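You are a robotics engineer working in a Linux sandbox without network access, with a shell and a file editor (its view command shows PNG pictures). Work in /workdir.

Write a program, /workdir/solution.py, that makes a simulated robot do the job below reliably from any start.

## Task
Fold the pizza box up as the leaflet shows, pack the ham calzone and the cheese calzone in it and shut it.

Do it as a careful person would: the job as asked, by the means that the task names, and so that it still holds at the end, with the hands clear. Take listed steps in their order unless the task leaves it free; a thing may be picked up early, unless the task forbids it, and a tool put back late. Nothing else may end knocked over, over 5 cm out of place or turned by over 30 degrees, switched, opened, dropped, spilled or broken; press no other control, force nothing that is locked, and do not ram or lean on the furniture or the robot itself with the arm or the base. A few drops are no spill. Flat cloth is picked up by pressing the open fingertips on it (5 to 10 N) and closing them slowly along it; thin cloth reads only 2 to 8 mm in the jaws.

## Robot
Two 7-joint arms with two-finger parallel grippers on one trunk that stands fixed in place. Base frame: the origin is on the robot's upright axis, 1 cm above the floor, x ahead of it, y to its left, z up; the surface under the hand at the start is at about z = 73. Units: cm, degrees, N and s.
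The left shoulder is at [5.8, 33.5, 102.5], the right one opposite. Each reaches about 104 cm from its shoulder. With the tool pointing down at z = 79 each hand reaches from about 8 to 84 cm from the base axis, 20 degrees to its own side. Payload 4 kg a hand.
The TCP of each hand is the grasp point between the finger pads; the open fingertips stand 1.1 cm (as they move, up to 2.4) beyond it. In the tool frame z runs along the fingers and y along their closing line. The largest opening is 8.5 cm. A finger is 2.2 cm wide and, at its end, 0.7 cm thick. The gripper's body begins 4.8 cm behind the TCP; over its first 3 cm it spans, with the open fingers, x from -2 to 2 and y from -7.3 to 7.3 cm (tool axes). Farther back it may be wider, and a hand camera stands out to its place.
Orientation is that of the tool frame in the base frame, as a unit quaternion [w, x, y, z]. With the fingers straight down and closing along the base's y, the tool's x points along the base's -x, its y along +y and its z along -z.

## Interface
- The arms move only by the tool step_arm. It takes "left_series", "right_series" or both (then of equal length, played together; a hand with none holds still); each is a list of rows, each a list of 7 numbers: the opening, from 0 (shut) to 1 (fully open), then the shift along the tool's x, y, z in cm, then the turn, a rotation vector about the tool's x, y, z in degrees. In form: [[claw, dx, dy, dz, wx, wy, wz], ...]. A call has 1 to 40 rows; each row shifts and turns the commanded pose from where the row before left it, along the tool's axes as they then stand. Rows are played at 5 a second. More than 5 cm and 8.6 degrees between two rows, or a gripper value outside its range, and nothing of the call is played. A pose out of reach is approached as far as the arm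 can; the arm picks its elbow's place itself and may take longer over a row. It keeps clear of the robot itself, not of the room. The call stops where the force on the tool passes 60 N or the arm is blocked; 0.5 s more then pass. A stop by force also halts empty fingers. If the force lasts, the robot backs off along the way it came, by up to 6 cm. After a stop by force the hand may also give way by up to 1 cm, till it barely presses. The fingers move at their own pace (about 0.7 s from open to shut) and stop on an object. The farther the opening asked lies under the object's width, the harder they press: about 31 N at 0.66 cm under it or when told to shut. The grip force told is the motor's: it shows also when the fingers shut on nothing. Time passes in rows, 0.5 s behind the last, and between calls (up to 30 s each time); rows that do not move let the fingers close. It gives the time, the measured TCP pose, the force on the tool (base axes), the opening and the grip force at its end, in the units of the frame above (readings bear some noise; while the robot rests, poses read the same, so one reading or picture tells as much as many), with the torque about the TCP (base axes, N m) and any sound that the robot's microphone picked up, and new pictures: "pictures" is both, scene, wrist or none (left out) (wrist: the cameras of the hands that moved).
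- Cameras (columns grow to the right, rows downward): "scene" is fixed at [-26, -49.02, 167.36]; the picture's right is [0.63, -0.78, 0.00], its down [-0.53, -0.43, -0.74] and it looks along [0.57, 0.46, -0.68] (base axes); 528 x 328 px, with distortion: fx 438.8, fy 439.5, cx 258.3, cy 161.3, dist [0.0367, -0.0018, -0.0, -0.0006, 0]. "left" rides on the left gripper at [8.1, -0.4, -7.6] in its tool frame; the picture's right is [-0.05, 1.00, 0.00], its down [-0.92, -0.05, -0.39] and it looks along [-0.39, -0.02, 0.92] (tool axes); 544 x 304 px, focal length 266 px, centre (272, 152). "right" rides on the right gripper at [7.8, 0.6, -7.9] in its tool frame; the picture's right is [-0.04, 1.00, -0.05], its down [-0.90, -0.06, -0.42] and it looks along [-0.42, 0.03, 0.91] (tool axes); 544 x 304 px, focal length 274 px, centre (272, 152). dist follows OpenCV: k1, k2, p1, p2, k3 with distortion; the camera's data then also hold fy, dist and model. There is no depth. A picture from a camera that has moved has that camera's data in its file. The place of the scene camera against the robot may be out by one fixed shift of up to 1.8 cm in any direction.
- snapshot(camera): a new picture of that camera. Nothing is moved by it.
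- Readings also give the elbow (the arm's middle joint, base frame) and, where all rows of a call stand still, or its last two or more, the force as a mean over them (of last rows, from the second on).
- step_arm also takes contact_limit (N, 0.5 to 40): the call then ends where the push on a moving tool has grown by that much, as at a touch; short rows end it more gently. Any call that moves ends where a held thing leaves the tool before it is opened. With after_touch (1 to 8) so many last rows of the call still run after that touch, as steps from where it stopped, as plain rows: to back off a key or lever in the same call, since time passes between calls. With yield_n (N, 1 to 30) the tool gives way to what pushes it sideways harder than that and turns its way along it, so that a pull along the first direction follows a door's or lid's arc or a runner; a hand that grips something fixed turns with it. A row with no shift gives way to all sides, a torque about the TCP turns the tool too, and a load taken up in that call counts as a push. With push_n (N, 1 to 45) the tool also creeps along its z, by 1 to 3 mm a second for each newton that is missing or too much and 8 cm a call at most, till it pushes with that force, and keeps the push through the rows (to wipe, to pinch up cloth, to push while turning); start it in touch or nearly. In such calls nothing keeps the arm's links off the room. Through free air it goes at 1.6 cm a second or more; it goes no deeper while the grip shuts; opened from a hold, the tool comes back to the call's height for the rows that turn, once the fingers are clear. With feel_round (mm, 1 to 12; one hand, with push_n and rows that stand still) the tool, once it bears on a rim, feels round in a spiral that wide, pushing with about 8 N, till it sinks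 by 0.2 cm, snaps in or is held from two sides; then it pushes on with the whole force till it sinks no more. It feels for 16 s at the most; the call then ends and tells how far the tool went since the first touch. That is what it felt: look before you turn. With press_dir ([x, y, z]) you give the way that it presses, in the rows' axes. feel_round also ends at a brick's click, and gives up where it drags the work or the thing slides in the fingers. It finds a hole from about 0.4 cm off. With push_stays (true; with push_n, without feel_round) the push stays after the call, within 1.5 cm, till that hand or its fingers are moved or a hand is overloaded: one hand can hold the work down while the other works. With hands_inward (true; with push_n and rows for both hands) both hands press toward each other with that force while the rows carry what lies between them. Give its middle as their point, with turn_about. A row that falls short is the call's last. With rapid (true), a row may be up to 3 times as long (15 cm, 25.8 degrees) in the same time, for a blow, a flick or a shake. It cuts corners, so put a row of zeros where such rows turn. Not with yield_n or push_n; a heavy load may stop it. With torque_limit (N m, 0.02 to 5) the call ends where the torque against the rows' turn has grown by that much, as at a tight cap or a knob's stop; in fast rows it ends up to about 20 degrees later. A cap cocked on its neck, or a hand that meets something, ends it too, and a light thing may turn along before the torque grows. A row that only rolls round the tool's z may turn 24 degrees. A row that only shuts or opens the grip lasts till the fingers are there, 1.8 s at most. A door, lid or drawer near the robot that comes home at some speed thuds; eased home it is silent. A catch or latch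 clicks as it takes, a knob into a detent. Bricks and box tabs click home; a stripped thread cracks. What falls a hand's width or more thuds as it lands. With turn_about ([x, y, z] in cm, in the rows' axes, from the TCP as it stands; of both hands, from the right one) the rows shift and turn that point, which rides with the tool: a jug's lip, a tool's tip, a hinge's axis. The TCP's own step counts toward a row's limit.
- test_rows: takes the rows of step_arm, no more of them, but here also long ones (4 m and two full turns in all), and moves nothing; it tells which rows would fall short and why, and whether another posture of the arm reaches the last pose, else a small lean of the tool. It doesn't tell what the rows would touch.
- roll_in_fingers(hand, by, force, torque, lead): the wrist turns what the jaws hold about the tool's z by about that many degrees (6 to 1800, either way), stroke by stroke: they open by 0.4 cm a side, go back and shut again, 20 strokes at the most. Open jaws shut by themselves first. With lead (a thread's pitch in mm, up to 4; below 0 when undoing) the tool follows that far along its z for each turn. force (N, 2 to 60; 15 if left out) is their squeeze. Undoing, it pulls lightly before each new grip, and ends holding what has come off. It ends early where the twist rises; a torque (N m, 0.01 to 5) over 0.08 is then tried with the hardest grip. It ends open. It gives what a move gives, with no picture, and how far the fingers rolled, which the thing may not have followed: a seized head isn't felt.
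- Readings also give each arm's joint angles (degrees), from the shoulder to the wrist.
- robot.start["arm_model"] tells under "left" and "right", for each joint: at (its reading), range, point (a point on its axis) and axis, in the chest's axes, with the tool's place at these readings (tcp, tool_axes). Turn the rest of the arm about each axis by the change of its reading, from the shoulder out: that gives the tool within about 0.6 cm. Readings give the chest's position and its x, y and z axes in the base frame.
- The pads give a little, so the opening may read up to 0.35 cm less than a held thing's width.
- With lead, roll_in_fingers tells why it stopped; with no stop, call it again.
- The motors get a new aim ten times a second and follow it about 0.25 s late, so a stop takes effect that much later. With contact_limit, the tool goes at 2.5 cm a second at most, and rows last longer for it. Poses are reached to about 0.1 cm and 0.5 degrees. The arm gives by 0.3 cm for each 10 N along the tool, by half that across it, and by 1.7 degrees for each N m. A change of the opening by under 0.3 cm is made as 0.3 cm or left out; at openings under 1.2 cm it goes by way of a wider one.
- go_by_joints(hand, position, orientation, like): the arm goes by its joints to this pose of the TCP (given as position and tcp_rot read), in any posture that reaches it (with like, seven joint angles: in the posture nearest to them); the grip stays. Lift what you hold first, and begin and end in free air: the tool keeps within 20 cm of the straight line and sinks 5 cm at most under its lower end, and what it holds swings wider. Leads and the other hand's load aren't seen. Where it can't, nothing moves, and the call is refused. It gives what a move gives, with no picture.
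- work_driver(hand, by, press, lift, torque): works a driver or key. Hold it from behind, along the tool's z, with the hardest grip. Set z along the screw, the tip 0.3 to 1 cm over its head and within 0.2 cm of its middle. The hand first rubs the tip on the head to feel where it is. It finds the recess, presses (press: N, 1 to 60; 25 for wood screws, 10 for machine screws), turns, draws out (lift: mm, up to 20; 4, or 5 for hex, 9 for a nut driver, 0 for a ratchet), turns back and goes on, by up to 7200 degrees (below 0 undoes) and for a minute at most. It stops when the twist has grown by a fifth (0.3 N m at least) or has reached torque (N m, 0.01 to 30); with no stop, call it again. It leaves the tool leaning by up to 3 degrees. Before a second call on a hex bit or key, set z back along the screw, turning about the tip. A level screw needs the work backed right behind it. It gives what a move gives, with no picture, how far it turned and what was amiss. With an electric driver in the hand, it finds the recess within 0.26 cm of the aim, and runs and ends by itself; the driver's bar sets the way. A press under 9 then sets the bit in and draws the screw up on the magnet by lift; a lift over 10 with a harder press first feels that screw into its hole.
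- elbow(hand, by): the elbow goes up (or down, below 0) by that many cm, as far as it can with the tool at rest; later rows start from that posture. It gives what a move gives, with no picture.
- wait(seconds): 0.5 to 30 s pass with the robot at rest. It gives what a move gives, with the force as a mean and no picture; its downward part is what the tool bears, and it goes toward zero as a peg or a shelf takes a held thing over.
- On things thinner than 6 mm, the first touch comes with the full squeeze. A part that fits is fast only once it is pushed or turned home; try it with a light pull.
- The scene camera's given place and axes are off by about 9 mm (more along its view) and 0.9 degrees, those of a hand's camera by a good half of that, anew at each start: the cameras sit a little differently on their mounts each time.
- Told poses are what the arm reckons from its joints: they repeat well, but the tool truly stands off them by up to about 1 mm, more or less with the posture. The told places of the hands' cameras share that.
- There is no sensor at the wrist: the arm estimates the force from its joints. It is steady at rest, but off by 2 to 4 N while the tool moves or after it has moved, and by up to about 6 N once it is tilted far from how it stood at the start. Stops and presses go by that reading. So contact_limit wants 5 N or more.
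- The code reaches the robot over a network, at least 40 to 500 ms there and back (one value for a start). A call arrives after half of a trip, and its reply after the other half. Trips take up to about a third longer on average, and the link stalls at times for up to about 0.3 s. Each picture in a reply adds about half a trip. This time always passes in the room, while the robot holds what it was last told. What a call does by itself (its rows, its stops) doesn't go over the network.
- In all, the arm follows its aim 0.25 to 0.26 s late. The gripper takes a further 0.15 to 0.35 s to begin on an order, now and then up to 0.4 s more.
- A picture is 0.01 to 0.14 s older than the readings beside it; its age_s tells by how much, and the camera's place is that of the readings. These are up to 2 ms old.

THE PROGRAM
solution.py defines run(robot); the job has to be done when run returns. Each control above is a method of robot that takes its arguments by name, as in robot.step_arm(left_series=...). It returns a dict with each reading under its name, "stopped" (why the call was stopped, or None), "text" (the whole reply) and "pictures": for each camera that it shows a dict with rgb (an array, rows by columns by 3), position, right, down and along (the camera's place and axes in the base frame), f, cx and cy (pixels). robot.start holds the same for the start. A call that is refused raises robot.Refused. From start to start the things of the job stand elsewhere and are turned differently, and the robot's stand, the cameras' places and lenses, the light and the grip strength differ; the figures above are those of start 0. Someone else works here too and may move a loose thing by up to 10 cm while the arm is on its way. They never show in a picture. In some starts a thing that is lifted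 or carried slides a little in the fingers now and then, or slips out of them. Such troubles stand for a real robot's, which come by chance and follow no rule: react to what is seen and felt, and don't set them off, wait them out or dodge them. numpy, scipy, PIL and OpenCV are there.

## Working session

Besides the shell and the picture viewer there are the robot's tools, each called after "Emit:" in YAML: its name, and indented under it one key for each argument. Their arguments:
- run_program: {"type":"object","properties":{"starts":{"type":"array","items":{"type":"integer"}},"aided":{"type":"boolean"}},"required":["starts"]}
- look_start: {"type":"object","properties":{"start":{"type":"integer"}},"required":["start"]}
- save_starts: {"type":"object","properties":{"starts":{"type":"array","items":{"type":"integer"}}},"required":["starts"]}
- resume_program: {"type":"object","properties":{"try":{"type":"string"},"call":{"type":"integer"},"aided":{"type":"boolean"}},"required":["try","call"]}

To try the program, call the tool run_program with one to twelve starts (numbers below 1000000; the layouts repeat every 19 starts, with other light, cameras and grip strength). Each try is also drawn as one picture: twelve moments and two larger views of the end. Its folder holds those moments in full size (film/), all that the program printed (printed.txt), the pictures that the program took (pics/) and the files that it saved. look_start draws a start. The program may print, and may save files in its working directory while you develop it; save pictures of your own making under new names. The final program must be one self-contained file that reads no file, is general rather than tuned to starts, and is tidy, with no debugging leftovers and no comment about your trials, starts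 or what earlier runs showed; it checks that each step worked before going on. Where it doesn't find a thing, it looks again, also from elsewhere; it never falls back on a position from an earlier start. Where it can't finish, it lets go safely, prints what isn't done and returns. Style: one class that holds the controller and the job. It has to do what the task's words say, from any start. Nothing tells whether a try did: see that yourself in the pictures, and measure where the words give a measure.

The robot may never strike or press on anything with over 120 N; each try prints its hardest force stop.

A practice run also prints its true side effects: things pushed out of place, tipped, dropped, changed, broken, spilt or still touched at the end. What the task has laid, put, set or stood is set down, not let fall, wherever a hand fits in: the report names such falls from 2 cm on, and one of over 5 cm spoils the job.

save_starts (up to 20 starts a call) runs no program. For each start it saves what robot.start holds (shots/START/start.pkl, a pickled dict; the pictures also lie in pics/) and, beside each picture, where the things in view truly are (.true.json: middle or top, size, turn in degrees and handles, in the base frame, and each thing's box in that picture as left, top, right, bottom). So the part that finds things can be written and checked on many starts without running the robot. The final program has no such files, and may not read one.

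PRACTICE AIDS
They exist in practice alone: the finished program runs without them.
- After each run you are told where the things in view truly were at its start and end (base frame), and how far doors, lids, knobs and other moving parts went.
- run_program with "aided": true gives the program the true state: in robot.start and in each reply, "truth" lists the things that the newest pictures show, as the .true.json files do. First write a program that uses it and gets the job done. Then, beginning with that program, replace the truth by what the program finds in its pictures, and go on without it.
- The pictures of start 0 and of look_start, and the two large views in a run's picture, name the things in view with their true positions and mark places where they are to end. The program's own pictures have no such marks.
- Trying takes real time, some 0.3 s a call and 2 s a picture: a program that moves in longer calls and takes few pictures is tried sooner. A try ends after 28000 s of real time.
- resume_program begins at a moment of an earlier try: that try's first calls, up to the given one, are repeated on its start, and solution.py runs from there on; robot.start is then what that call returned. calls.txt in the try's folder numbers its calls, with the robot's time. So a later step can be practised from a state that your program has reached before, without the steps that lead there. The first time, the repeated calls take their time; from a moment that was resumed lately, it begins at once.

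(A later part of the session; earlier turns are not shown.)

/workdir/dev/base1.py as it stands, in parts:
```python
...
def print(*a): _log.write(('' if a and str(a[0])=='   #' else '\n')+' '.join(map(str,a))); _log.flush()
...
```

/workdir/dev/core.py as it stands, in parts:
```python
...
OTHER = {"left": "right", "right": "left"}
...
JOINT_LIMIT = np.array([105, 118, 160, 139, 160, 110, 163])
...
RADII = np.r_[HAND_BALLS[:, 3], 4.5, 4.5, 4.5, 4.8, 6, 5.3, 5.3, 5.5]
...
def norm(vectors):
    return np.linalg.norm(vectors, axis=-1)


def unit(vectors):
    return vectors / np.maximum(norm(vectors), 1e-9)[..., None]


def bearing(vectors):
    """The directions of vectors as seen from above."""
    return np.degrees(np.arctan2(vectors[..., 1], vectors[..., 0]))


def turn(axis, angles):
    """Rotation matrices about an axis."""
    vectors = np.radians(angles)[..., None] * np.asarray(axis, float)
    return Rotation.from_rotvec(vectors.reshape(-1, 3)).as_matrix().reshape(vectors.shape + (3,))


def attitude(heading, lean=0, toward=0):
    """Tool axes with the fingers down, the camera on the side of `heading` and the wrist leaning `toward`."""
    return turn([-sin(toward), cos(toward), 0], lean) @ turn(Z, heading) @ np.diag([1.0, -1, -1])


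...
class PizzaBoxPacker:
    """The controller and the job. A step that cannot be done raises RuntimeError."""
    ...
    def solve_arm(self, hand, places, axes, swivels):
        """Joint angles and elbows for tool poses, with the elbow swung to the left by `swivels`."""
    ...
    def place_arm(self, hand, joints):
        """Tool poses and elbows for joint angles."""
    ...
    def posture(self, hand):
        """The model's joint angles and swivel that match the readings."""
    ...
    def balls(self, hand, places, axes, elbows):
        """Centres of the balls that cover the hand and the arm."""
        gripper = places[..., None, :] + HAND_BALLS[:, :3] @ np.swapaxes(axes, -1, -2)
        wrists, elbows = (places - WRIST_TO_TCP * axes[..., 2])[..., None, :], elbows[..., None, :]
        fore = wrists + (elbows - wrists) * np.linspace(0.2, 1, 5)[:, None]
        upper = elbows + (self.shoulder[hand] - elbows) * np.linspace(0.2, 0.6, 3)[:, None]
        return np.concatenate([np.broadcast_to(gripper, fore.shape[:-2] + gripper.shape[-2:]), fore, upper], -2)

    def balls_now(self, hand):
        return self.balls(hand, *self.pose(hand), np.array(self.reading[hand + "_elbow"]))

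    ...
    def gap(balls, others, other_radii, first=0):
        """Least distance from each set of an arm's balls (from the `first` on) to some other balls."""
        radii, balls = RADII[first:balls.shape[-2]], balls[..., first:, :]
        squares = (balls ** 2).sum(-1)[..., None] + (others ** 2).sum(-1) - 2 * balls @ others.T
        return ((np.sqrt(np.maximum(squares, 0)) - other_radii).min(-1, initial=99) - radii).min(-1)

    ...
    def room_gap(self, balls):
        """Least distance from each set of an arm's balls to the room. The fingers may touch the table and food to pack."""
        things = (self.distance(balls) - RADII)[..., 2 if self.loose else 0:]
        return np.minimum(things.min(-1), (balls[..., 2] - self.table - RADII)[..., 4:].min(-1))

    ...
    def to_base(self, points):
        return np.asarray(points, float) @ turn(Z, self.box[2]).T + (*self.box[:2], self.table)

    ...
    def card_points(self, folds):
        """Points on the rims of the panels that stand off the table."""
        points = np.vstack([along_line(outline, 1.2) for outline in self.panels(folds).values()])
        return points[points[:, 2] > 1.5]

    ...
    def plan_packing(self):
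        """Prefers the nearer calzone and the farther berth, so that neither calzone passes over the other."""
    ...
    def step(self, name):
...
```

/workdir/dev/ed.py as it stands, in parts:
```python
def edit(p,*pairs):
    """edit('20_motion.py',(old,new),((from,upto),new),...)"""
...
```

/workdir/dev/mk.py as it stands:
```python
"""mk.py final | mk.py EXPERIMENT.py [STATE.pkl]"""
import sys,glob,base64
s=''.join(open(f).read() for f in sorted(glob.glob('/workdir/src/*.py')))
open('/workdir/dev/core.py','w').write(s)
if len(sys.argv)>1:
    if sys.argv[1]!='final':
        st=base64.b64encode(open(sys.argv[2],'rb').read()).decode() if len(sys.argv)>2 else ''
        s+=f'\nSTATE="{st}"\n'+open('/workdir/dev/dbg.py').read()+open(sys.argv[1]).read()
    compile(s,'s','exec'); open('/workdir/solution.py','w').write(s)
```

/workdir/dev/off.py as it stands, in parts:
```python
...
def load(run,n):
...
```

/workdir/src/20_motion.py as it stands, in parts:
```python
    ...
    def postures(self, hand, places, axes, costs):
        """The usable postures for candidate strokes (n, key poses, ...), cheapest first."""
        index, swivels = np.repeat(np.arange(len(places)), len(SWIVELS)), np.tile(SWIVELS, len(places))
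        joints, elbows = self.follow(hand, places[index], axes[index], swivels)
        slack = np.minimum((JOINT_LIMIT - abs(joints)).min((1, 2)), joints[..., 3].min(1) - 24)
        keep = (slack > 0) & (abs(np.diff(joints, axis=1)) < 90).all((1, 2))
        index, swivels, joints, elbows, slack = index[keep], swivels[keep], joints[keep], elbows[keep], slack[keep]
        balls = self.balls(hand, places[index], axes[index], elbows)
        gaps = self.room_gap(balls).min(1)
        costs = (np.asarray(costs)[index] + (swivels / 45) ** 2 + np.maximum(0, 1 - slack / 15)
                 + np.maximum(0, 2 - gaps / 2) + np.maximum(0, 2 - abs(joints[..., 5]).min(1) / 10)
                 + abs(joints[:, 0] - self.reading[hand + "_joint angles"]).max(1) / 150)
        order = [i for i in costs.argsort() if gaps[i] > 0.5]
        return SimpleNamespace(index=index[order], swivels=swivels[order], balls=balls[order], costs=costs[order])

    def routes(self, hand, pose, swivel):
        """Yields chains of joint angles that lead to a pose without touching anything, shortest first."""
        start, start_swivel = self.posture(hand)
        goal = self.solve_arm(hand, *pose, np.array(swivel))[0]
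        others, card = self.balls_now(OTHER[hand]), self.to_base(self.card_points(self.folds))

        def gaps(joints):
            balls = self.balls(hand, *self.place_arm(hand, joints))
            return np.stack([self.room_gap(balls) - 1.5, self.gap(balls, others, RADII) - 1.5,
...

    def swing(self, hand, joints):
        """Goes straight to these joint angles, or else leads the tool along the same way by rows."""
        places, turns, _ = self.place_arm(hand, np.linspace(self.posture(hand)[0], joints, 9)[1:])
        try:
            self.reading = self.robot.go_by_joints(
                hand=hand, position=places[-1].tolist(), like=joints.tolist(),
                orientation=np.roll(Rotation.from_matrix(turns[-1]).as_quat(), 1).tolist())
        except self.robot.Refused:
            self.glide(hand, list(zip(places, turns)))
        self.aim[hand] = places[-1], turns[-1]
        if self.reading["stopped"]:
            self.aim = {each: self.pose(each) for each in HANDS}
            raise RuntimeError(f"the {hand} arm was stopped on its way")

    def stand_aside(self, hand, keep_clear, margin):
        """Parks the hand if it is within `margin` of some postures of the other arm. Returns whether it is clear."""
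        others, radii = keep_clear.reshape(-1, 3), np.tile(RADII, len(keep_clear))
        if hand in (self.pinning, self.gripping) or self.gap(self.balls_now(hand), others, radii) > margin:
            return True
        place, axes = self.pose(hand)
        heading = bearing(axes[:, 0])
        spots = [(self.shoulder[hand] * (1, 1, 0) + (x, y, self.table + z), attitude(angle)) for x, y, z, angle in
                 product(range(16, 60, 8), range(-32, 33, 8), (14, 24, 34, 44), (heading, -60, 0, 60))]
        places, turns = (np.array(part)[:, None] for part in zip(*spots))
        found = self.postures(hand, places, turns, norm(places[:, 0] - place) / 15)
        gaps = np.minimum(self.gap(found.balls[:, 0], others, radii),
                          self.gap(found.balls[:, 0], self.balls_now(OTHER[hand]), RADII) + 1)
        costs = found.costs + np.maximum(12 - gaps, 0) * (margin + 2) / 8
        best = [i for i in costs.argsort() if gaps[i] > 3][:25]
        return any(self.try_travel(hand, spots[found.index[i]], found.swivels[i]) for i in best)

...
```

```bash
cd /workdir && cat dev/dbg.py | cut -c1-220
```

```text
import pickle, base64, traceback, time
np.set_printoptions(precision=1,suppress=True,linewidth=200)
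_log=open('log.txt','w'); _all=open('all.txt','w')
def log(*a,both=True):
    for f in (_log,_all) if both else (_all,): f.write(' '.join(map(str,a))+'\n'); f.flush()
SH={'left side':'LS','right side':'RS','left front ear':'LFE','right front ear':'RFE','left back ear':'LBE','right back ear':'RBE','front wall':'FW','wall top':'WT','inner wall':'IW','back wall':'BW','lid':'LID','left li
class Spy:
    def __init__(s,r): s.r=r; s.start=r.start; s.Refused=r.Refused; s.n=0; s.T={}; s.shown={}; s.job=None; s.loud=False; s.see(r.start)
    def see(s,rep):
        s.new={t['name'].replace('pizza box ',''):t for t in rep.get('truth') or []}; s.T.update(s.new)
    def changes(s):
        out=[]
        for k,v in SH.items():
            if k in s.new and abs(s.new[k]['now']-s.shown.get(k,0))>1.5: s.shown[k]=s.new[k]['now']; out.append(f"{v}={s.shown[k]:.0f}")
        for k in ('pizza box','ham calzone','cheese calzone'):
            b=s.new.get(k)
            if b:
                v=np.array([*b['centre'],b['yaw'],b['tilt']])
                if (abs(v-s.shown.get(k,0))>[.15,.15,.15,1.5,1.5]).any(): s.shown[k]=v; out.append(f'{k[:3]}{v}')
        return ' '.join(out)
    def __getattr__(s,name):
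        def call(**kw):
            g=''
            if name=='go_by_joints':
                j=s.job; h=kw['hand']; B=j.balls(h,*j.place_arm(h,np.linspace(j.posture(h)[0],kw['like'],12))); O=j.balls_now(OTHER[h])
                g='gaps '+' '.join(f'{v[0]:.1f}/{v.min():.1f}/{v[-1]:.1f}' for v in (j.gap(B,O[k:],RADII[k:],k) for k in (0,14)))
            try: rep=getattr(s.r,name)(**kw)
            except s.Refused as e: log('REFUSED',name,g or str(e)[:150]); raise
            s.n+=1; s.see(rep); j=s.job; out=f"{s.n} {name[:4]} t={rep.get('t')}"
            for h in HANDS:
                if (h+'_series' in kw or kw.get('hand')==h) and h+'_position' in rep:
                    R=Rotation.from_quat(np.roll(rep[h+'_tcp_rot'],-1)).as_matrix(); p=np.array(rep[h+'_position']); w=rep[h+'_width']
                    tip=TIP+5.715*(np.sqrt(1-(w/11.43-0.103)**2)-0.9947)
                    out+=f" {h[0]}{j.to_box(p+R[:,2]*tip)} F{np.round(rep[h+'_wrist_force']@turn(Z,j.box[2])).astype(int)}"+(f" w{w} g{rep[h+'_finger_force']:.0f}" if w>0.05 else '')
            if j.pinning and j.pinning+'_position' in rep:
                d=(rep[j.pinning+'_position']-j.aim[j.pinning][0])@turn(Z,j.box[2])
                if abs(d-s.shown.get('d',0)).max()>.15: s.shown['d']=d; out+=f' pin{d}'
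            ex={k:v for k,v in rep.items() if k not in ('text','taken','t','truth','pictures','chest position','chest axes','head pan, tilt') and v is not None and not k.startswith(('left_','right_'))}
            ex={k[:150]:str(v)[:90] for k,v in ex.items() if 'stopped in' not in k and 'joints allow' not in k}
            log(out,g,'#',s.changes(),ex or '',both=s.loud or any('so far' not in k and 'left the tool' not in v and not ('changed by as much' in v and kw.get('contact_limit',9)<7) for k,v in ex.items()))
            return rep
        return call
class Dbg(PizzaBoxPacker):
    loose=packed=[]; slipped_at=None
    def __init__(s,robot):
        spy=Spy(robot); spy.job=s
        if STATE:
            d=pickle.loads(base64.b64decode(STATE)); spy.n=d.pop('n'); spy.T=d.pop('T')|spy.T; s.__dict__.update(d); s.robot=spy
            s.reading=spy.wait(seconds=0.5)
        else: super().__init__(spy)
    def mark(s,tag):
        r=s.robot
        log(f'== {tag} call {r.n} t={s.reading["t"]} box{s.box}',' '.join(f"{v}={r.T[k]['now']:.0f}"+'?'*(k not in r.new) for k,v in SH.items() if k in r.T and abs(r.T[k]['now'])>1))
        pickle.dump({k:v for k,v in s.__dict__.items() if k not in('robot','reading')}|{'n':r.n,'T':r.T},open(f'state{r.n}.pkl','wb'))
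    def snap(s,*cams):
        for c in cams or ('scene',): s.robot.snapshot(camera=c)
    def true_box(s):
        T=s.robot.new; b=s.robot.T['pizza box']; c=np.array(b['centre'][:2]); yaw=b['yaw']
        P={'left side':(-7.65,0),'right side':(7.65,0),'front wall':(0,-7.65),'back wall':(0,7.65)}
        A=np.array([v for k,v in P.items() if k in T]+[(0,0)]); B=np.array([T[k]['pivot'][:2] for k in P if k in T]+[c])
        if len(A)>3:
            yaw=np.degrees(np.angle((((B-B.mean(0))@[1,1j])*((A-A.mean(0))@[1,-1j])).sum())); c=B.mean(0)-turn(Z,yaw)[:2,:2]@A.mean(0)
        return np.array([*c,yaw])
class Stop(Exception): pass
class Shadow(Dbg):
    patience=0
    def err(s):
        if 'pizza box' not in s.robot.new: return '[?]'
        d=(s.box-s.true_box()+180)%360-180; d[:2]=(d*(1,1,0)@turn(Z,s.box[2]))[:2]; return str(d)
    def ferr(s,names=None):
        T=s.robot.new; return ' '.join(f"{SH[v]}={s.folds[k]:.0f}/{T[v]['now']:.0f}" for k,v in NM.items() if v in T and (k in (names or ()) or abs(s.folds[k]-T[v]['now'])>8))
    def note(s,e):
        tb=traceback.extract_tb(e.__traceback__); log('!!',s.robot.n,str(e)[:110],'<',' '.join(f.name for f in tb[1:]))
        s.dump(); s.patience-='work is out of reach' not in str(e)
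        if s.patience<0: s.snap('scene'); raise Stop()
        return e
    def find_box(s,*a,**k):
        s.share=super().find_box(*a,**k); return s.share
    def fit_box(s,views,**k):
        s.share=super().fit_box(views,**k); return s.share
    def view(s,*a):
        v=super().view(*a)
        if len(a)<2 or not a[1]: pickle.dump((s.reading|{'pictures':None},s.robot.new,s.true_box(),{k:x for k,x in s.__dict__.items() if k not in('robot','reading','last') and not callable(x)}),open(f'view{s.robot.n}.pkl
        return v
    def track_box(s,hands):
        b=s.box.copy()
        try: super().track_box(hands)
        finally: log(f'  track {s.robot.n} {s.share:.2f} moved{s.box-b} err{s.err()}',both=s.share<.55 or 'pizza box' in s.robot.new and (abs((s.box-s.true_box()+180)%360-180)>(.4,.4,1.5)).any())
    def inspect(s,creases=()):
        try: return super().inspect(creases)
        finally: log(f'  inspect {s.robot.n} {s.share:.2f} err{s.err()}',s.ferr(creases)); s.save()
    def dump(s):
        pickle.dump((s.reading|{'pictures':None},s.robot.new,s.true_box(),{k:x for k,x in s.__dict__.items() if k not in('robot','reading','last') and not callable(x)}),open(f'dump{s.robot.n}.pkl','wb'))
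    def save(s):
        r=s.robot; pickle.dump({k:v for k,v in s.__dict__.items() if k not in('robot','reading','last','patience') and not callable(v)}|{'n':r.n,'T':r.T},open(f'state{r.n}.pkl','wb'))
    def survey(s,p):
        super().survey(p); T=s.robot.T
        log(f'survey {s.robot.n} box{s.box} err{s.err()} table {s.table:.2f}/{T["pizza box"]["centre"][2]-.15:.2f}'); s.save()
    def perform(s,step,plan=None):
        plan=plan or next(step); L=step.gi_frame.f_locals
        ln=lambda a:f'{np.degrees(np.arccos(min(1,-a[2,2]))):.0f}'
        if plan.cost<np.inf: log(s.robot.n,step.__name__,*[L[k] for k in ('name','sx','sy') if k in L],L['way'][-1] if 'way' in L else '',plan.hand[0],f'c{plan.cost:.1f} lean',ln(plan.poses[-1][1]),ln(plan.pin.pose[1]) i
        super().perform(step,plan)
    def pack_one(s,plan):
        c,berth=plan.calzone,plan.berth
        if plan.cost<np.inf: log(s.robot.n,'pack',c.place,c.yaw,berth[0],plan.hand[0],f'c{plan.cost:.1f} l{np.degrees(np.arccos(-plan.tag[0][2,2])):.0f} spin{plan.tag[1]:.0f} h{plan.tag[2]}')
        super().pack_one(plan)
NM={'side-1':'left side','side1':'right side','ear-1-1':'left front ear','ear1-1':'right front ear','ear-11':'left back ear','ear11':'right back ear','front':'front wall','top':'wall top','inner':'inner wall','back':'bac
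def run(robot):
    try: main(robot)
    except Stop: pass
    except Exception: log('\n'.join(l[:160] for l in traceback.format_exc().split('\n') if '^^' not in l)[-700:])
```

```bash
cd /workdir && python3 dev/mk.py && cat > dev/rt.py <<'EOF'
"""route cases from dumps"""
import pickle,time
from core import *
np.set_printoptions(precision=1,suppress=True,linewidth=200)
def undump(run,n):
    reading,T,B,D=pickle.load(open(f'/workdir/runs/{run}/dump{n}.pkl','rb'))
    s=PizzaBoxPacker.__new__(PizzaBoxPacker); s.__dict__.update(D); s.reading=reading; s.T=T; return s
def cases():
    for n in (122,130):
        s=undump('087_start121',n); p=next(s.step('front')); yield '121',s,p.hand,p.poses[0][:2],p.swivel
    for n in (359,364):
        s=undump('087_start114',n); p=s.plan_packing(); yield '114',s,p.hand,p.poses[0][:2],p.swivel
if __name__=='__main__':
  for name,s,hand,pose,sw in cases():
    start=s.posture(hand)[0]; goal=s.solve_arm(hand,*pose,np.array(sw))[0]
    print(name,hand,'from',s.pose(hand)[0],start,'to',pose[0],goal,'other',s.pose(OTHER[hand])[0],s.posture(OTHER[hand])[0])
    others,card=s.balls_now(OTHER[hand]),s.to_base(s.card_points(s.folds))
    J=np.linspace(start,goal,9); balls=s.balls(hand,*s.place_arm(hand,J))
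    print(np.stack([s.room_gap(balls)-1.5,s.gap(balls,others,RADII)-1.5,s.gap(balls,card,1.0),balls[...,0,2]-s.table-5,(JOINT_LIMIT+5-abs(J)).min(-1),J[...,3]-15]))
EOF
dev/py rt.py
```

```text
121 right from [ 38.  -41.1 117.1] [-84.   10.5 -84.7  81.2  10.6  97.7  60.9] to [56.1  4.3 83.5] [ 44.5  54.6  18.2  60.9 -16.1  66.7 100.4] other [43.2 21.9 75.7] [ -5.1  44.9  -4.3 111.6 -33.9  39.6 -96.5]
[[  1.1  -2.4  -6.7 -10.8 -10.6  -9.9  -3.5   0.9   4.5]
 [ 58.6  58.7  56.7  52.   45.   37.   27.4  17.6   8. ]
 [ 60.4  57.1  52.7  47.   40.2  32.7  24.9  17.2  10. ]
 [ 37.8  36.2  33.6  29.7  24.8  19.1  13.3   8.1   4.1]
 [ 17.3  21.2  25.1  28.9  32.8  36.7  40.5  44.4  48.3]
 [ 66.2  63.6  61.1  58.6  56.   53.5  51.   48.4  45.9]]
121 right from [ 38.  -41.1 117.2] [-84.1  10.5 -84.9  81.2  10.6  97.7  60.9] to [56.1  4.3 83.5] [ 44.6  54.6  18.2  60.9 -16.1  66.7 100.4] other [43.2 21.9 75.7] [ -4.2  44.9  -2.8 111.7 -35.4  40.1 -94.9]
[[  1.1  -2.4  -6.7 -10.8 -10.6  -9.9  -3.5   1.    4.5]
 [ 58.6  58.5  56.6  52.1  45.1  37.   27.4  17.6   7.9]
 [ 60.4  57.2  52.8  47.1  40.3  32.8  24.9  17.2  10. ]
 [ 37.8  36.3  33.6  29.8  24.8  19.2  13.4   8.1   4.1]
 [ 17.3  21.2  25.   28.9  32.8  36.6  40.5  44.4  48.3]
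 [ 66.2  63.6  61.1  58.6  56.   53.5  50.9  48.4  45.9]]
114 left from [62.  17.  96.9] [ 15.1  40.9  -1.4  60.9   0.7  78.3 -76.4] to [ 34.2 -11.6  85.4] [  57.7   40.2    0.    85.3    0.    54.5 -129.7] other [ 30. -57. 107.] [-53.4   4.4  -9.1  97.6   0.5  78.  104.8]
[[12.3 13.3 14.2 15.2 14.4 10.7  7.3  4.4  2. ]
 [52.2 50.4 47.9 45.3 42.2 38.1 33.  28.  23.3]
 [11.3  8.4  6.1  3.4  0.2  1.5  1.7  3.9  6.9]
 [17.6 16.1 14.6 13.1 11.6 10.2  8.8  7.4  6.1]
 [36.7 39.7 42.6 45.6 48.6 51.6 51.6 45.  38.3]
 [45.9 48.9 52.  55.  58.1 61.1 64.2 67.2 70.3]]
114 right from [ 30. -57. 107.] [-53.4   4.4  -9.   97.6   0.5  78.  104.8] to [ 34.3 -11.8  85.4] [ 36.8  22.7   0.  119.8   0.   37.4  35.2] other [ 54.   1. 107.] [ 25.   39.9 -22.8  46.2  14.7  95.9 -11.7]
[[  2.3  -1.   -4.4  -6.5  -7.8  -6.6  -4.5  -1.2   1.8]
 [ 44.2  38.8  33.   27.1  21.5  16.9  12.6  11.   11. ]
 [ 51.9  48.8  42.4  35.5  28.5  21.4  15.    9.5   6.9]
 [ 27.7  24.8  22.   19.2  16.4  13.7  11.    8.5   6.1]
 [ 37.   42.   40.9  38.1  35.3  32.5  29.7  26.9  24.2]
 [ 82.6  85.3  88.1  90.9  93.7  96.5  99.3 102.1 104.8]]
```

View /workdir/runs/087_start121/film.png

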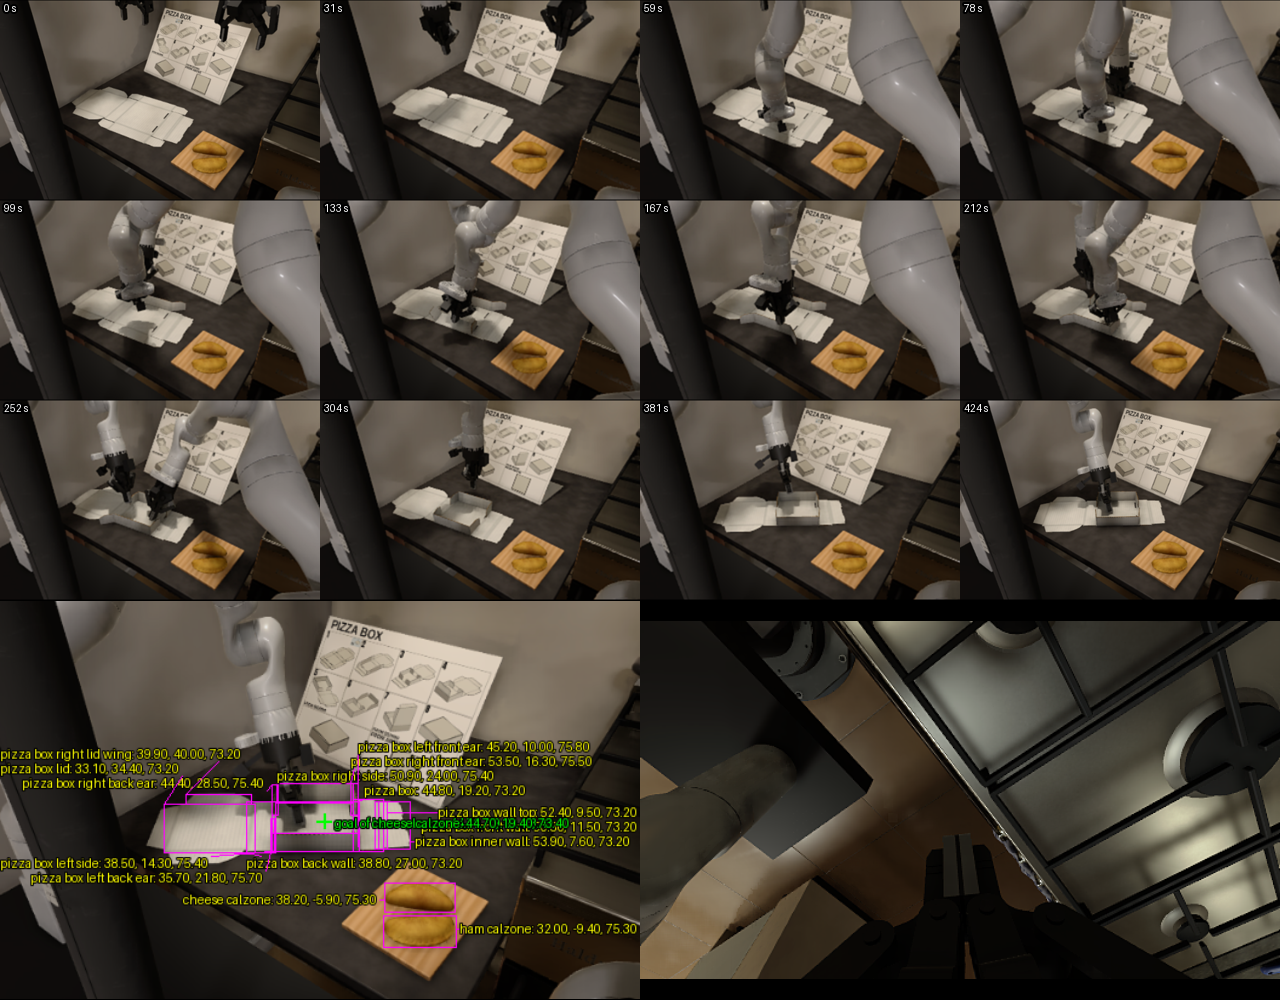

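```bash
cd /workdir && cp -r src /tmp/src_087 && cp dev/core.py dev/core087.py && grep -n "routes\|try_travel\|\.travel(\|swivel" src/50_see.py src/60_room.py src/70_job.py && cat src/50_see.py | sed -n '/def look/,/^    def [a-k,m-z]/p'; cat dev/ed.py
```

```text
def edit(p,*pairs):
    """edit('20_motion.py',(old,new),((from,upto),new),...)"""
    p=p if p[0]=='/' else '/workdir/src/'+p; s=open(p).read()
    for a,b in pairs:
        if isinstance(a,tuple):
            i=s.index(a[0]); j=s.index(a[1],i) if a[1] else len(s); s=s[:i]+b+s[j:]
        else:
            assert s.count(a)==1,(p,a,s.count(a)); s=s.replace(a,b)
    open(p,'w').write(s)
```

```bash
cd /workdir; ls /tmp/src_087 dev/core087.py; cat src/50_see.py
```

```text
dev/core087.py

/tmp/src_087:
00_head.py
10_init.py
20_motion.py
30_box.py
40_fold.py
50_see.py
60_room.py
70_job.py

    # ---- Pictures ----

    def view(self, camera, picture=None):
        """A picture with its camera's data and a mask of where the arms are in the way."""
        picture = picture or self.robot.snapshot(camera=camera)["pictures"][camera]
        rgb = np.asarray(picture["rgb"], np.float32)
        colour = np.log(cv2.GaussianBlur(rgb, (0, 0), 0.8) + 8)
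        view = SimpleNamespace(
            camera=camera, colour=colour, light=colour @ np.float32(BRIGHTER),
            place=np.array(picture["position"], float), axes=np.c_[picture["right"], picture["down"], picture["along"]],
            focus=np.array([picture["f"], picture.get("fy", picture["f"])]), dist=picture.get("dist", (0, 0)),
            centre=np.array([picture["cx"], picture["cy"]]) - 0.5, clear=np.ones(rgb.shape[:2], np.float32))
        for hand in HANDS:
            place, axes = self.pose(hand)
            jaw = self.reading[hand + "_width"] / 2
            fingers = np.array([(0, side * (jaw + y), z - jaw ** 2 / 14, r) for side in (-1, 1)
                                for y, z, r in ((0.3, 1.6, 1.4), (0.5, 0, 1.6), (1, -2, 2), (1.5, -4, 2.4))])
            balls = np.c_[place + fingers[:, :3] @ axes.T, fingers[:, 3]]
            if hand != camera:
                balls = np.vstack([balls, np.c_[self.balls_now(hand), RADII + 0.3]])
            for *centre, radius in balls:
                ray = centre - view.place
                if ray @ view.axes[:, 2] > radius:
                    ring = centre + radius * turn(unit(ray), np.arange(0, 360, 30)) @ unit(np.cross(ray, view.axes[:, 0]))
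                    cv2.fillPoly(view.clear, [np.int32(self.project(view, ring))], 0)
        return view

    def project(self, view, points):
        """The pixels of points in the base frame."""
        mount = self.mounts[view.camera]
        local = ((points - view.place) @ view.axes - mount[:3]) @ turn(mount[3:], 1)
        flat = local[..., :2] / np.maximum(local[..., 2:], 0.5)
        square = np.minimum((flat ** 2).sum(-1, keepdims=True), 2)
        return view.centre + view.focus * flat * (1 + view.dist[0] * square + view.dist[1] * square ** 2)

    @staticmethod
    def sample(view, image, pixels):
        """The image's values at a grid of pixels; NaN outside the picture and behind the arms."""
        pixels = np.float32(pixels)
        values = cv2.remap(image, pixels, None, cv2.INTER_LINEAR)
        values[cv2.remap(view.clear, pixels, None, cv2.INTER_LINEAR) < 0.99] = np.nan
        return values

    def look(self, hands, target, distance, headings=range(0, 360, 30)):
        """Takes a picture of a point from above, with the hand and from the heading that suit best."""
        self.free_hands()
        leans, plans = [(0, 0), *product((12, 24, 36), range(0, 360, 45))], []
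        turns = [attitude(heading, *lean) for heading, lean in product(headings, leans)]
        for hand in hands:
            eye, gaze = self.cameras[hand]
            poses = [(target - axes @ (eye + gaze * distance), axes) for axes in turns]
            plans.append(self.plan_solo([([pose], 20 * (1 + pose[1][2] @ gaze), None) for pose in poses], [hand]))
        plan = min(plans, key=lambda each: each.cost)
        if plan.cost < np.inf:
            self.make_way(OTHER[plan.hand], np.vstack([plan.balls, plan.balls + target - plan.poses[0][0]]), 9)
        self.take_places(plan)
        return self.view(plan.hand)

    # ---- Seeing the box ----

    @staticmethod
    def first_hit(outlines, eye, targets):
        """How far toward each target, as a share of the way, a ray from the eye first meets a panel."""
        hits = np.full(len(targets), np.inf)
        for outline in outlines:
            normal = face_normal(outline)
            shares = (outline[0] - eye) @ normal / ((targets - eye) @ normal + 1e-9)
            spokes = outline - (eye + shares[:, None] * (targets - eye))[:, None]
            following = np.roll(spokes, -1, 1)
            winding = np.arctan2(np.cross(spokes, following) @ normal, (spokes * following).sum(-1)).sum(1)
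            hits = np.where((abs(winding) > 3) & (shares > 0), np.minimum(hits, shares), hits)
        return hits

    def rims(self, folds):
        """Points on the panels' rims, with the way along the rim, the way out of the panel and its normal."""
        parts = []
        for outline in self.panels(folds).values():
            edges, normal = np.roll(outline, -1, 0) - outline, face_normal(outline)
            counts = np.int32(norm(edges) / 0.61)
            edge = np.repeat(np.arange(len(outline)), counts)
            shares = np.concatenate([(np.arange(count) + 0.5) / count for count in counts])
            along = unit(edges[edge])
            parts.append([outline[edge] + edges[edge] * shares[:, None], along, np.cross(along, normal), along * 0 + normal])
        return np.concatenate(parts, 1)

    def seen_rims(self, eye, folds):
        """The rim points at which, for an eye in the box frame, white card borders on something darker.

        That is the table, a cut edge or, in some light, the foot of a wall. Returns which points they are, their
        offsets to the visible face, the way across the border from light to dark and which of them are feet.
        """
        points, along, out, normal = self.rims(folds)
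        outlines, to_eye = self.panels(folds).values(), unit(eye - points)
        facing = (normal * to_eye).sum(1, keepdims=True)
        normal, across = normal * np.sign(facing), unit(np.cross(along, to_eye)) * np.sign(facing)
        lift = np.where(self.cut[:, None], normal, across) * CARD / 2
        backed = np.isfinite(self.first_hit(outlines, eye, points + lift + 0.45 * across))
        visible = self.first_hit(outlines, eye, points + lift + 0.05 * across) > 0.98
        visible &= self.first_hit(outlines, eye, points - 0.1 * out) > 0.999
        dark_cut = self.cut & ((out * to_eye).sum(1) > 0.7) & (points[:, 2] > 1)
        steep = backed & (normal[:, 2] < 0.45)
        feet = steep & (points[:, 2] < 2 * CARD) & (folds["inner"] > 70)
        lift[steep & ~feet] *= -1
        across[steep] *= -1
        keep = visible & (abs(facing[:, 0]) > 0.08) & (dark_cut | feet | ~backed)
        return keep, lift[keep], across[keep], feet[keep]

    def contrast(self, view, folds, boxes, reach, eye):
        """For each pose of the box, by how much the picture is brighter inside its rims than outside."""
        keep, lift, across, _ = self.seen_rims(eye, folds)
        points = self.rims(folds)[0][keep] + lift
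        inside, outside = (self.sample(view, view.light, self.project(
            view, self.spread(boxes, (points + side * across)[::int(reach * 2) + 1]))) for side in (-reach, reach))
        return np.nansum(np.clip(inside - outside, -0.5, 0.5) - 0.1, 1)

    def likely_poses(self, views):
        """Yields the few poses of the box, from all over the table, that suit the pictures best."""
        boxes = np.array(list(product(range(24, 86, 2), range(-16, 56, 2), range(-180, 180, 6))), float)
        boxes = boxes[self.on_table(boxes * (1, 1, 0), 2)]
        scores = np.concatenate([sum(self.contrast(view, self.folds, part, 1.6, Z * 60) for view in views)
                                 for part in np.array_split(boxes, 10)])
        for _ in range(6):
            box = boxes[scores.argmax()]
            scores[(abs((boxes - box + 180) % 360 - 180) < (3, 3, 20)).all(1)] = -np.inf
            yield box

    def find_borders(self, view, reach):
        """Looks across each seen rim, as far as `reach`, for the fall from white card to dark."""
        eye = self.to_box(view.place)
        keep, lift, across, feet = self.seen_rims(eye, self.folds)
        points, along = self.rims(self.folds)[:2, keep]
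        pixels, beside, ahead = (self.project(view, self.to_base(points + lift + step * 0.1)) for step in (0, across, along))
        normals = unit(ahead - pixels) @ [[0, 1], [-1, 0]]
        scales = ((beside - pixels) * normals).sum(1) * 10
        normals, scales = normals * np.sign(scales)[:, None], np.clip(abs(scales), 1, 40)
        steps = np.arange(-40, 40.1, 0.5)
        lines = pixels[:, None] + normals[:, None] * steps[:, None]
        light = np.mean([self.sample(view, view.light, lines + (ahead - pixels)[:, None] * k) for k in (-2, 0, 2)], 0)
        falls, drops, steps = light[:, :-6] - light[:, 6:], np.exp(light[:, 1:-5]) - np.exp(light[:, 5:-1]), steps[3:-3]
        nearness = np.exp(-(steps / (reach * scales[:, None] + 1)) ** 2)
        peaks = (drops >= np.roll(drops, 1, 1)) & (drops >= np.roll(drops, -1, 1))
        best = np.where(peaks, np.tanh(np.nan_to_num(falls) * 2) * nearness, 0).argmax(1)
        ground = self.to_base(eye + (points - eye) * eye[2] / np.maximum(eye[2] - points[:, 2:], 1))
        seen = np.isfinite(falls[:, abs(steps) < 3]).all(1)
        weights = np.clip(np.nan_to_num(falls[np.arange(len(best)), best]) * 4 - 0.3, 0, 1)
        seen &= self.on_table(ground) & ~feet | (weights > 0.5)
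        return SimpleNamespace(view=view, index=np.flatnonzero(keep)[seen], lift=lift[seen], normals=normals[seen],
                               scales=scales[seen], weights=weights[seen], pixels=(pixels + normals * steps[best, None])[seen])

    def match_box(self, views, calibrate=False, table_doubt=0.0):
        """Fits the box's pose and its folded creases to the pictures; to calibrate, also the cameras' mounts.

        Returns for each rim point that should be seen whether it was found.
        """
        creases = [name for name, angle in self.folds.items() if angle]
        locked = FOLLOWERS["inner"] if self.folds["inner"] > 70 else ()
        cameras = sorted({view.camera for view in views}) if calibrate else []
        start = np.concatenate([self.box, [self.table], [self.folds[name] for name in creases],
                                *(self.mounts[camera] for camera in cameras)])
        doubts = np.r_[2, 2, 5, table_doubt, [1 if name in locked else 4 for name in creases], [0.5] * 6 * len(cameras)]

        def misses(change):
            values = start + change * doubts
            self.box, self.table = values[:3], values[3]
            self.folds.update(zip(creases, values[4:]))
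            self.mounts.update(zip(cameras, values[4 + len(creases):].reshape(-1, 6)))
            points = self.rims(self.folds)[0]
            return np.concatenate([((self.project(b.view, self.to_base(points[b.index] + b.lift)) - b.pixels)
                                    * b.normals).sum(1) / b.scales for b in borders])

        change = np.zeros(len(start))
        for reach in (1.5, 1.0, 0.6, 0.3, 0.2):
            borders = [self.find_borders(view, reach) for view in views]
            trust = np.concatenate([b.weights for b in borders])
            nudged = np.array([misses(change + nudge) for nudge in np.eye(len(start)) / 100])
            errors = misses(change)
            slopes, step = (nudged - errors) * 100, change * 0
            slopes[[4 + i for i, name in enumerate(creases) if "ear" in name]] *= reach < 0.5
            for _ in range(8):
                weighted = slopes * trust / (1 + ((errors + step @ slopes) * 3 / reach) ** 2) / 0.15 ** 2
                spread = np.linalg.inv(weighted @ slopes.T + np.eye(len(start)))
                step = -spread @ (weighted @ errors + change)
            change = change + step
            errors = misses(change)
        return (abs(errors) < 0.2) & (trust > 0.2)

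    def fit_box(self, views, credit=0, **options):
        """Fits the box and returns the share of its rim points that were found, with `credit` more counted."""
        found = self.match_box(views, **options)
        return (found.sum() + credit) / (len(found) + 5)

    def track_box(self, hands):
        """Corrects the box's pose from the cameras of hands that hover over it."""
        box, folds = self.box, dict(self.folds)
        share = self.fit_box([self.view(hand) for hand in hands], credit=8)
        self.folds = folds
        if share < 0.45 or (abs(self.box - box) > (1.3, 1.3, 5)).any():
            self.box = box
            raise RuntimeError("the box is not where it was")

    def judge(self, view, step):
        """Keeps the believed fold angles unless the picture agrees clearly better with another outcome of a step."""
        box, spans, fits = self.box, OUTCOMES.get(step, {step: range(-45 * ("ear" in step), 96, 3)}), []
        rival = max((self.folds | dict(zip(spans, angles)) for angles in product(*spans.values())),
                    key=lambda folds: self.contrast(view, folds, box[None], 0.2, self.to_box(view.place)))
        for folds, bonus in ((self.folds, 2), (self.after(step), 1), (rival, 0)):
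            self.folds = dict(folds)
            score = (self.match_box([view]) - 1 / 3).sum() + bonus
            fits.append((score, folds | {name: self.folds[name] for name in spans}))
            self.box = box
        self.folds = max(fits, key=lambda fit: fit[0])[1]

    def find_box(self, views, guesses, steps=(), **options):
        """Keeps the best of the fits from some guessed poses, each with the steps judged. Returns its share of rims found."""
        table, folds, mounts, fits = self.table, self.folds, self.mounts, []
        for guess in guesses:
            self.box, self.folds, self.mounts = guess, dict(folds), dict(mounts)
            self.match_box(views, **options)
            self.folds = dict(folds)
            for step in steps:
                self.judge(views[0], step)
            judged, found = dict(self.folds), self.match_box(views, **options)
            share = found.sum() / (len(found) + 5)
            fits.append(((found - 1 / 3).sum(), share, self.box, self.table, judged, self.mounts))
            self.table, self.folds, self.mounts = table, folds, mounts
            if share > 0.8 and found.sum() > 80:
                break
        _, share, self.box, self.table, self.folds, self.mounts = max(fits, key=lambda fit: fit[0])
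        return share

    def inspect(self, steps=()):
        """Looks at the box from above, finds it wherever it has gone and judges what these steps have done."""
        box, folds, lid_end = self.box, self.folds, self.panels(self.folds)["lid"][1] * (0, 1, 1)
        locked = folds["inner"] > 70
        steps = [step for step in steps if not (locked and step in TRAY_STEPS)]
        target = self.to_base(lid_end * (0.8 if "flap" in steps else 0.5 * locked))
        nearby = box + 2.4 * np.array([0 * Y, -Y, Y, -X, X]) @ turn(Z, -box[2])
        for distance, headings, enough in ((35, range(0, 360, 30), 0.62), (50, (0, 180), 0.56), (50, (90, 270), 0.5)):
            view = self.look(HANDS, target, distance, headings)
            if self.find_box([view], chain(nearby, self.likely_poses([view])), steps) > enough:
                return view
            self.box, self.folds = box, folds
        raise RuntimeError("the box cannot be found")
```

```bash
cd /workdir && cat > /tmp/e1.py <<'EOF'
from ed import edit
edit('20_motion.py',
 ('''        return SimpleNamespace(index=index[order], swivels=swivels[order], balls=balls[order], costs=costs[order])
''','''        return SimpleNamespace(index=index[order], swivels=swivels[order], joints=joints[order, 0],
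                               balls=balls[order], costs=costs[order])

    def free_spots(self, hand):
        """Poses in free air where the hand may wait or pass, and the usable postures for them, nearest first."""
        place, axes = self.pose(hand)
        spots = [(self.shoulder[hand] * (1, 1, 0) + (x, y, self.table + z), attitude(angle)) for x, y, z, angle in
                 product(range(16, 60, 8), range(-32, 33, 8), (14, 24, 34, 44), (bearing(axes[:, 0]), -60, 0, 60))]
        places, turns = (np.array(part)[:, None] for part in zip(*spots))
        return spots, self.postures(hand, places, turns, norm(places[:, 0] - place) / 15)

    def vias(self, hand, pose, swivel, start, goal):
        """Yields joint angles to pass on the way to a pose: first ones near the two ends, then any in free air."""
        def by_detour(choices):
            return choices[(abs(choices - start).max(1) + abs(choices - goal).max(1)).argsort(kind="stable")]

        near = []
        for (place, axes), swung, other_end in (self.pose(hand), self.posture(hand)[1], goal), (pose, swivel, start):
            home = unit((self.shoulder[hand] - place) * (1, 1, 0))
            shifts = np.array([Z * rise + home * back for rise, back in product((0, 5, 12, 20), (0, 7, 16))])
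            lifted = self.solve_arm(hand, place + shifts, axes, np.array(swung))[0]
            near += [*lifted[1:], *(np.r_[joints[:6], other_end[6]] for joints in lifted)]
        yield from [goal, *by_detour(np.array(near))] * 2
        yield from [*by_detour(self.free_spots(hand)[1].joints[::5])] * 2
'''),
 (('    def routes(self','    def swing(self'),'''    def route(self, hand, pose, swivel):
        """A chain of joint angles that leads to a pose without touching anything; empty if none is found.

        Chains grow from both ends until two of them meet, and then needless links are left out.
        """
        start, goal = self.posture(hand)[0], self.solve_arm(hand, *pose, np.array(swivel))[0]
        others, card = self.balls_now(OTHER[hand]), self.to_base(self.card_points(self.folds))

        def gaps(joints):
            balls = self.balls(hand, *self.place_arm(hand, joints))
            return np.stack([self.room_gap(balls) - 1.5, self.gap(balls, others, RADII) - 1.5,
                             self.gap(balls, card, 1.0), balls[..., 0, 2] - self.table - 5,
                             (JOINT_LIMIT + 5 - abs(joints)).min(-1), joints[..., 3] - 15], -1)

        def clear(a, b):
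            return (gaps(np.linspace(a, b, int(abs(b - a).max() / 2) + 3)) > least).all()

        def link(tree, via):
            nearest = sorted(tree, key=lambda way: abs(way[-1] - via).max())[:6]
            return next(([*way, via] for way in tree[:1] + nearest if clear(way[-1], via)), None)

        at_start, at_goal = gaps(np.array([start, goal]))
        least, trees = np.minimum(np.minimum(at_start, np.maximum(at_goal, -1.2)) - 0.3, 0), ([[start]], [[goal]])
        for via in self.vias(hand, pose, swivel, start, goal) if clear(goal, goal) else ():
            out, back = (link(tree, via) for tree in trees) if clear(via, via) else (None, None)
            if out and back:
                way = [start]
                while way[-1] is not goal:
                    way.append(next(joints for joints in back + out[::-1] if clear(way[-1], joints)))
                return way[1:]
            if out or back:
                trees[not out].append(out or back)
        return []

    def try_travel(self, hand, pose, swivel):
        """Takes the hand through free air to a pose. Returns whether there was a way."""
        way = self.route(hand, pose, swivel)
        for joints in way:
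            self.swing(hand, joints)
        return bool(way)

'''),
 (('''        place, axes = self.pose(hand)
        heading = bearing(axes[:, 0])''','''        gaps = np.minimum(self.gap(found.balls[:, 0], others, radii),'''),'''        spots, found = self.free_spots(hand)
'''))
EOF
dev/py /tmp/e1.py && python3 dev/mk.py && cat > /tmp/r2.py <<'EOF'
from rt import *
def more():
    yield from cases()
    for n in (414,425,436):
        s=undump('087_start124',n); g=s.step('shut'); fo=dict(s.folds); s.folds=fo|{'back':46,'lid':26}; p=next(g); L=g.gi_frame.f_locals; b=L['backing']; s.folds=fo
        h=p.hand; s.reading=dict(s.reading); s.reading[h+'_position']=np.array(s.reading[h+'_position'])-Z*12.2
        s.reading[h+'_elbow']=s.solve_arm(h,*s.pose(h),np.array(float(p.swivel)))[1]
        yield '124',s,OTHER[h],(b.pose[0]+turn(Z,s.box[2])@Y*2+Z*7.6,b.pose[1]),b.swivel
for name,s,hand,pose,sw in more():
    t=time.time(); w=s.route(hand,pose,sw); print(name,hand,len(w),f'{time.time()-t:.1f}s',s.pose(hand)[0],[s.place_arm(hand,j)[0] for j in w],'other',s.pose(OTHER[hand])[0])
EOF
dev/py /tmp/r2.py
```

```text
121 right 3 0.7s [ 38.  -41.1 117.1] [array([ 38. , -17. , 117.1]), array([ 30. ,  -9. , 107.1]), array([56.1,  4.3, 83.5])] other [43.2 21.9 75.7]
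121 right 3 0.6s [ 38.  -41.1 117.2] [array([ 38. , -17. , 117.1]), array([ 30. ,  -9. , 107.1]), array([56.1,  4.3, 83.5])] other [43.2 21.9 75.7]
114 left 2 0.0s [62.  17.  96.9] [array([ 34.2, -11.6,  90.4]), array([ 34.2, -11.6,  85.4])] other [ 30. -57. 107.]
114 right 3 0.4s [ 30. -57. 107.] [array([ 30., -49.,  97.]), array([ 28.7, -16. ,  97.4]), array([ 34.3, -11.8,  85.4])] other [ 54.   1. 107.]
124 right 0 13.5s [22.  -9.  97.6] [] other [49.9  1.  84.7]
124 right 0 14.2s [22.  -9.  97.6] [] other [49.9  1.2 84.8]
124 right 0 13.8s [22.  -9.  97.6] [] other [49.8  1.  84.7]
```

```bash
cd /workdir && cat > /tmp/r3.py <<'EOF'
from rt import *
for n in (414,425):
    s=undump('087_start124',n); g=s.step('shut'); fo=dict(s.folds); s.folds=fo|{'back':46,'lid':26}; p=next(g); L=g.gi_frame.f_locals; b=L['backing']; s.folds=fo
    h=p.hand; print('cost',p.cost,'planned swivel',p.swivel,'actual',s.posture(h)[1],'backer swivel',b.swivel,b.cost,'axes z',b.pose[1][:,2],'x',b.pose[1][:,0]); s.reading=dict(s.reading); s.reading[h+'_position']=np.array(s.reading[h+'_position'])-Z*12.2
    s.reading[h+'_elbow']=s.solve_arm(h,*s.pose(h),np.array(float(p.swivel)))[1]
    hand=OTHER[h]; others,card=s.balls_now(h),s.to_base(s.card_points(s.folds))
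    for sh in (0*Z,turn(Z,s.box[2])@Y*2,turn(Z,s.box[2])@Y*2+Z*7.6):
        J,E=s.solve_arm(hand,b.pose[0]+sh,b.pose[1],np.array(b.swivel)); balls=s.balls(hand,*s.place_arm(hand,J))
        print(b.pose[0]+sh,J,'elbow',E,s.reading[h+'_elbow'],np.array([s.room_gap(balls)-1.5,s.gap(balls,others,RADII)-1.5,s.gap(balls,card,1.0),balls[...,0,2]-s.table-5,(JOINT_LIMIT+5-abs(J)).min(-1),J[...,3]-15]))
EOF
dev/py /tmp/r3.py; grep -h "shut_lid [lr]" runs/08[4-7]_*/log.txt | awk '{print $3,$4}' | tr '\n' ';'
```

```text
cost 5.795096847203445 planned swivel 15 actual 14.0 backer swivel 45 5.540748226065778 axes z [ 0.4 -0.3 -0.9] x [ 0.5  0.8 -0.1]
[55.6 15.2 79.4] [ 69.3  74.1  47.2  42.1 -17.7  71.8  11.8] elbow [ 20.3   4.9 114. ] [ 32.7  21.1 132.7] [ 6.1  4.6 -1.2 -0.4 40.7 27.1]
[56.7 16.9 79.4] [ 66.2  77.   46.4  32.  -17.2  77.3   9.9] elbow [ 22.5   4.5 111.9] [ 32.7  21.1 132.7] [ 6.1  6.1  0.7 -0.4 37.7 17. ]
[56.7 16.9 87. ] [ 64.8  72.6  47.   26.7 -16.2  85.5  11.7] elbow [ 23.1   3.3 115.1] [ 32.7  21.1 132.7] [ 6.9  1.9  6.   7.2 29.5 11.7]
cost 5.7405368863488135 planned swivel 15 actual 15.0 backer swivel 45 5.492072470948518 axes z [ 0.4 -0.3 -0.9] x [ 0.5  0.8 -0.1]
[55.6 15.1 79.4] [ 69.2  74.1  47.2  41.9 -17.6  72.   11.4] elbow [ 20.4   4.8 114. ] [ 32.7  21.2 132.8] [ 6.1  4.4 -1.2 -0.4 40.8 26.9]
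[56.7 16.8 79.4] [ 66.1  77.1  46.4  31.8 -17.2  77.5   9.5] elbow [ 22.6   4.5 111.9] [ 32.7  21.2 132.8] [ 6.1  5.8  0.7 -0.4 37.5 16.8]
[56.7 16.8 87. ] [ 64.6  72.7  46.9  26.4 -16.2  85.8  11.4] elbow [ 23.2   3.3 115. ] [ 32.7  21.2 132.8] [ 6.9  1.9  6.   7.2 29.2 11.4]
```

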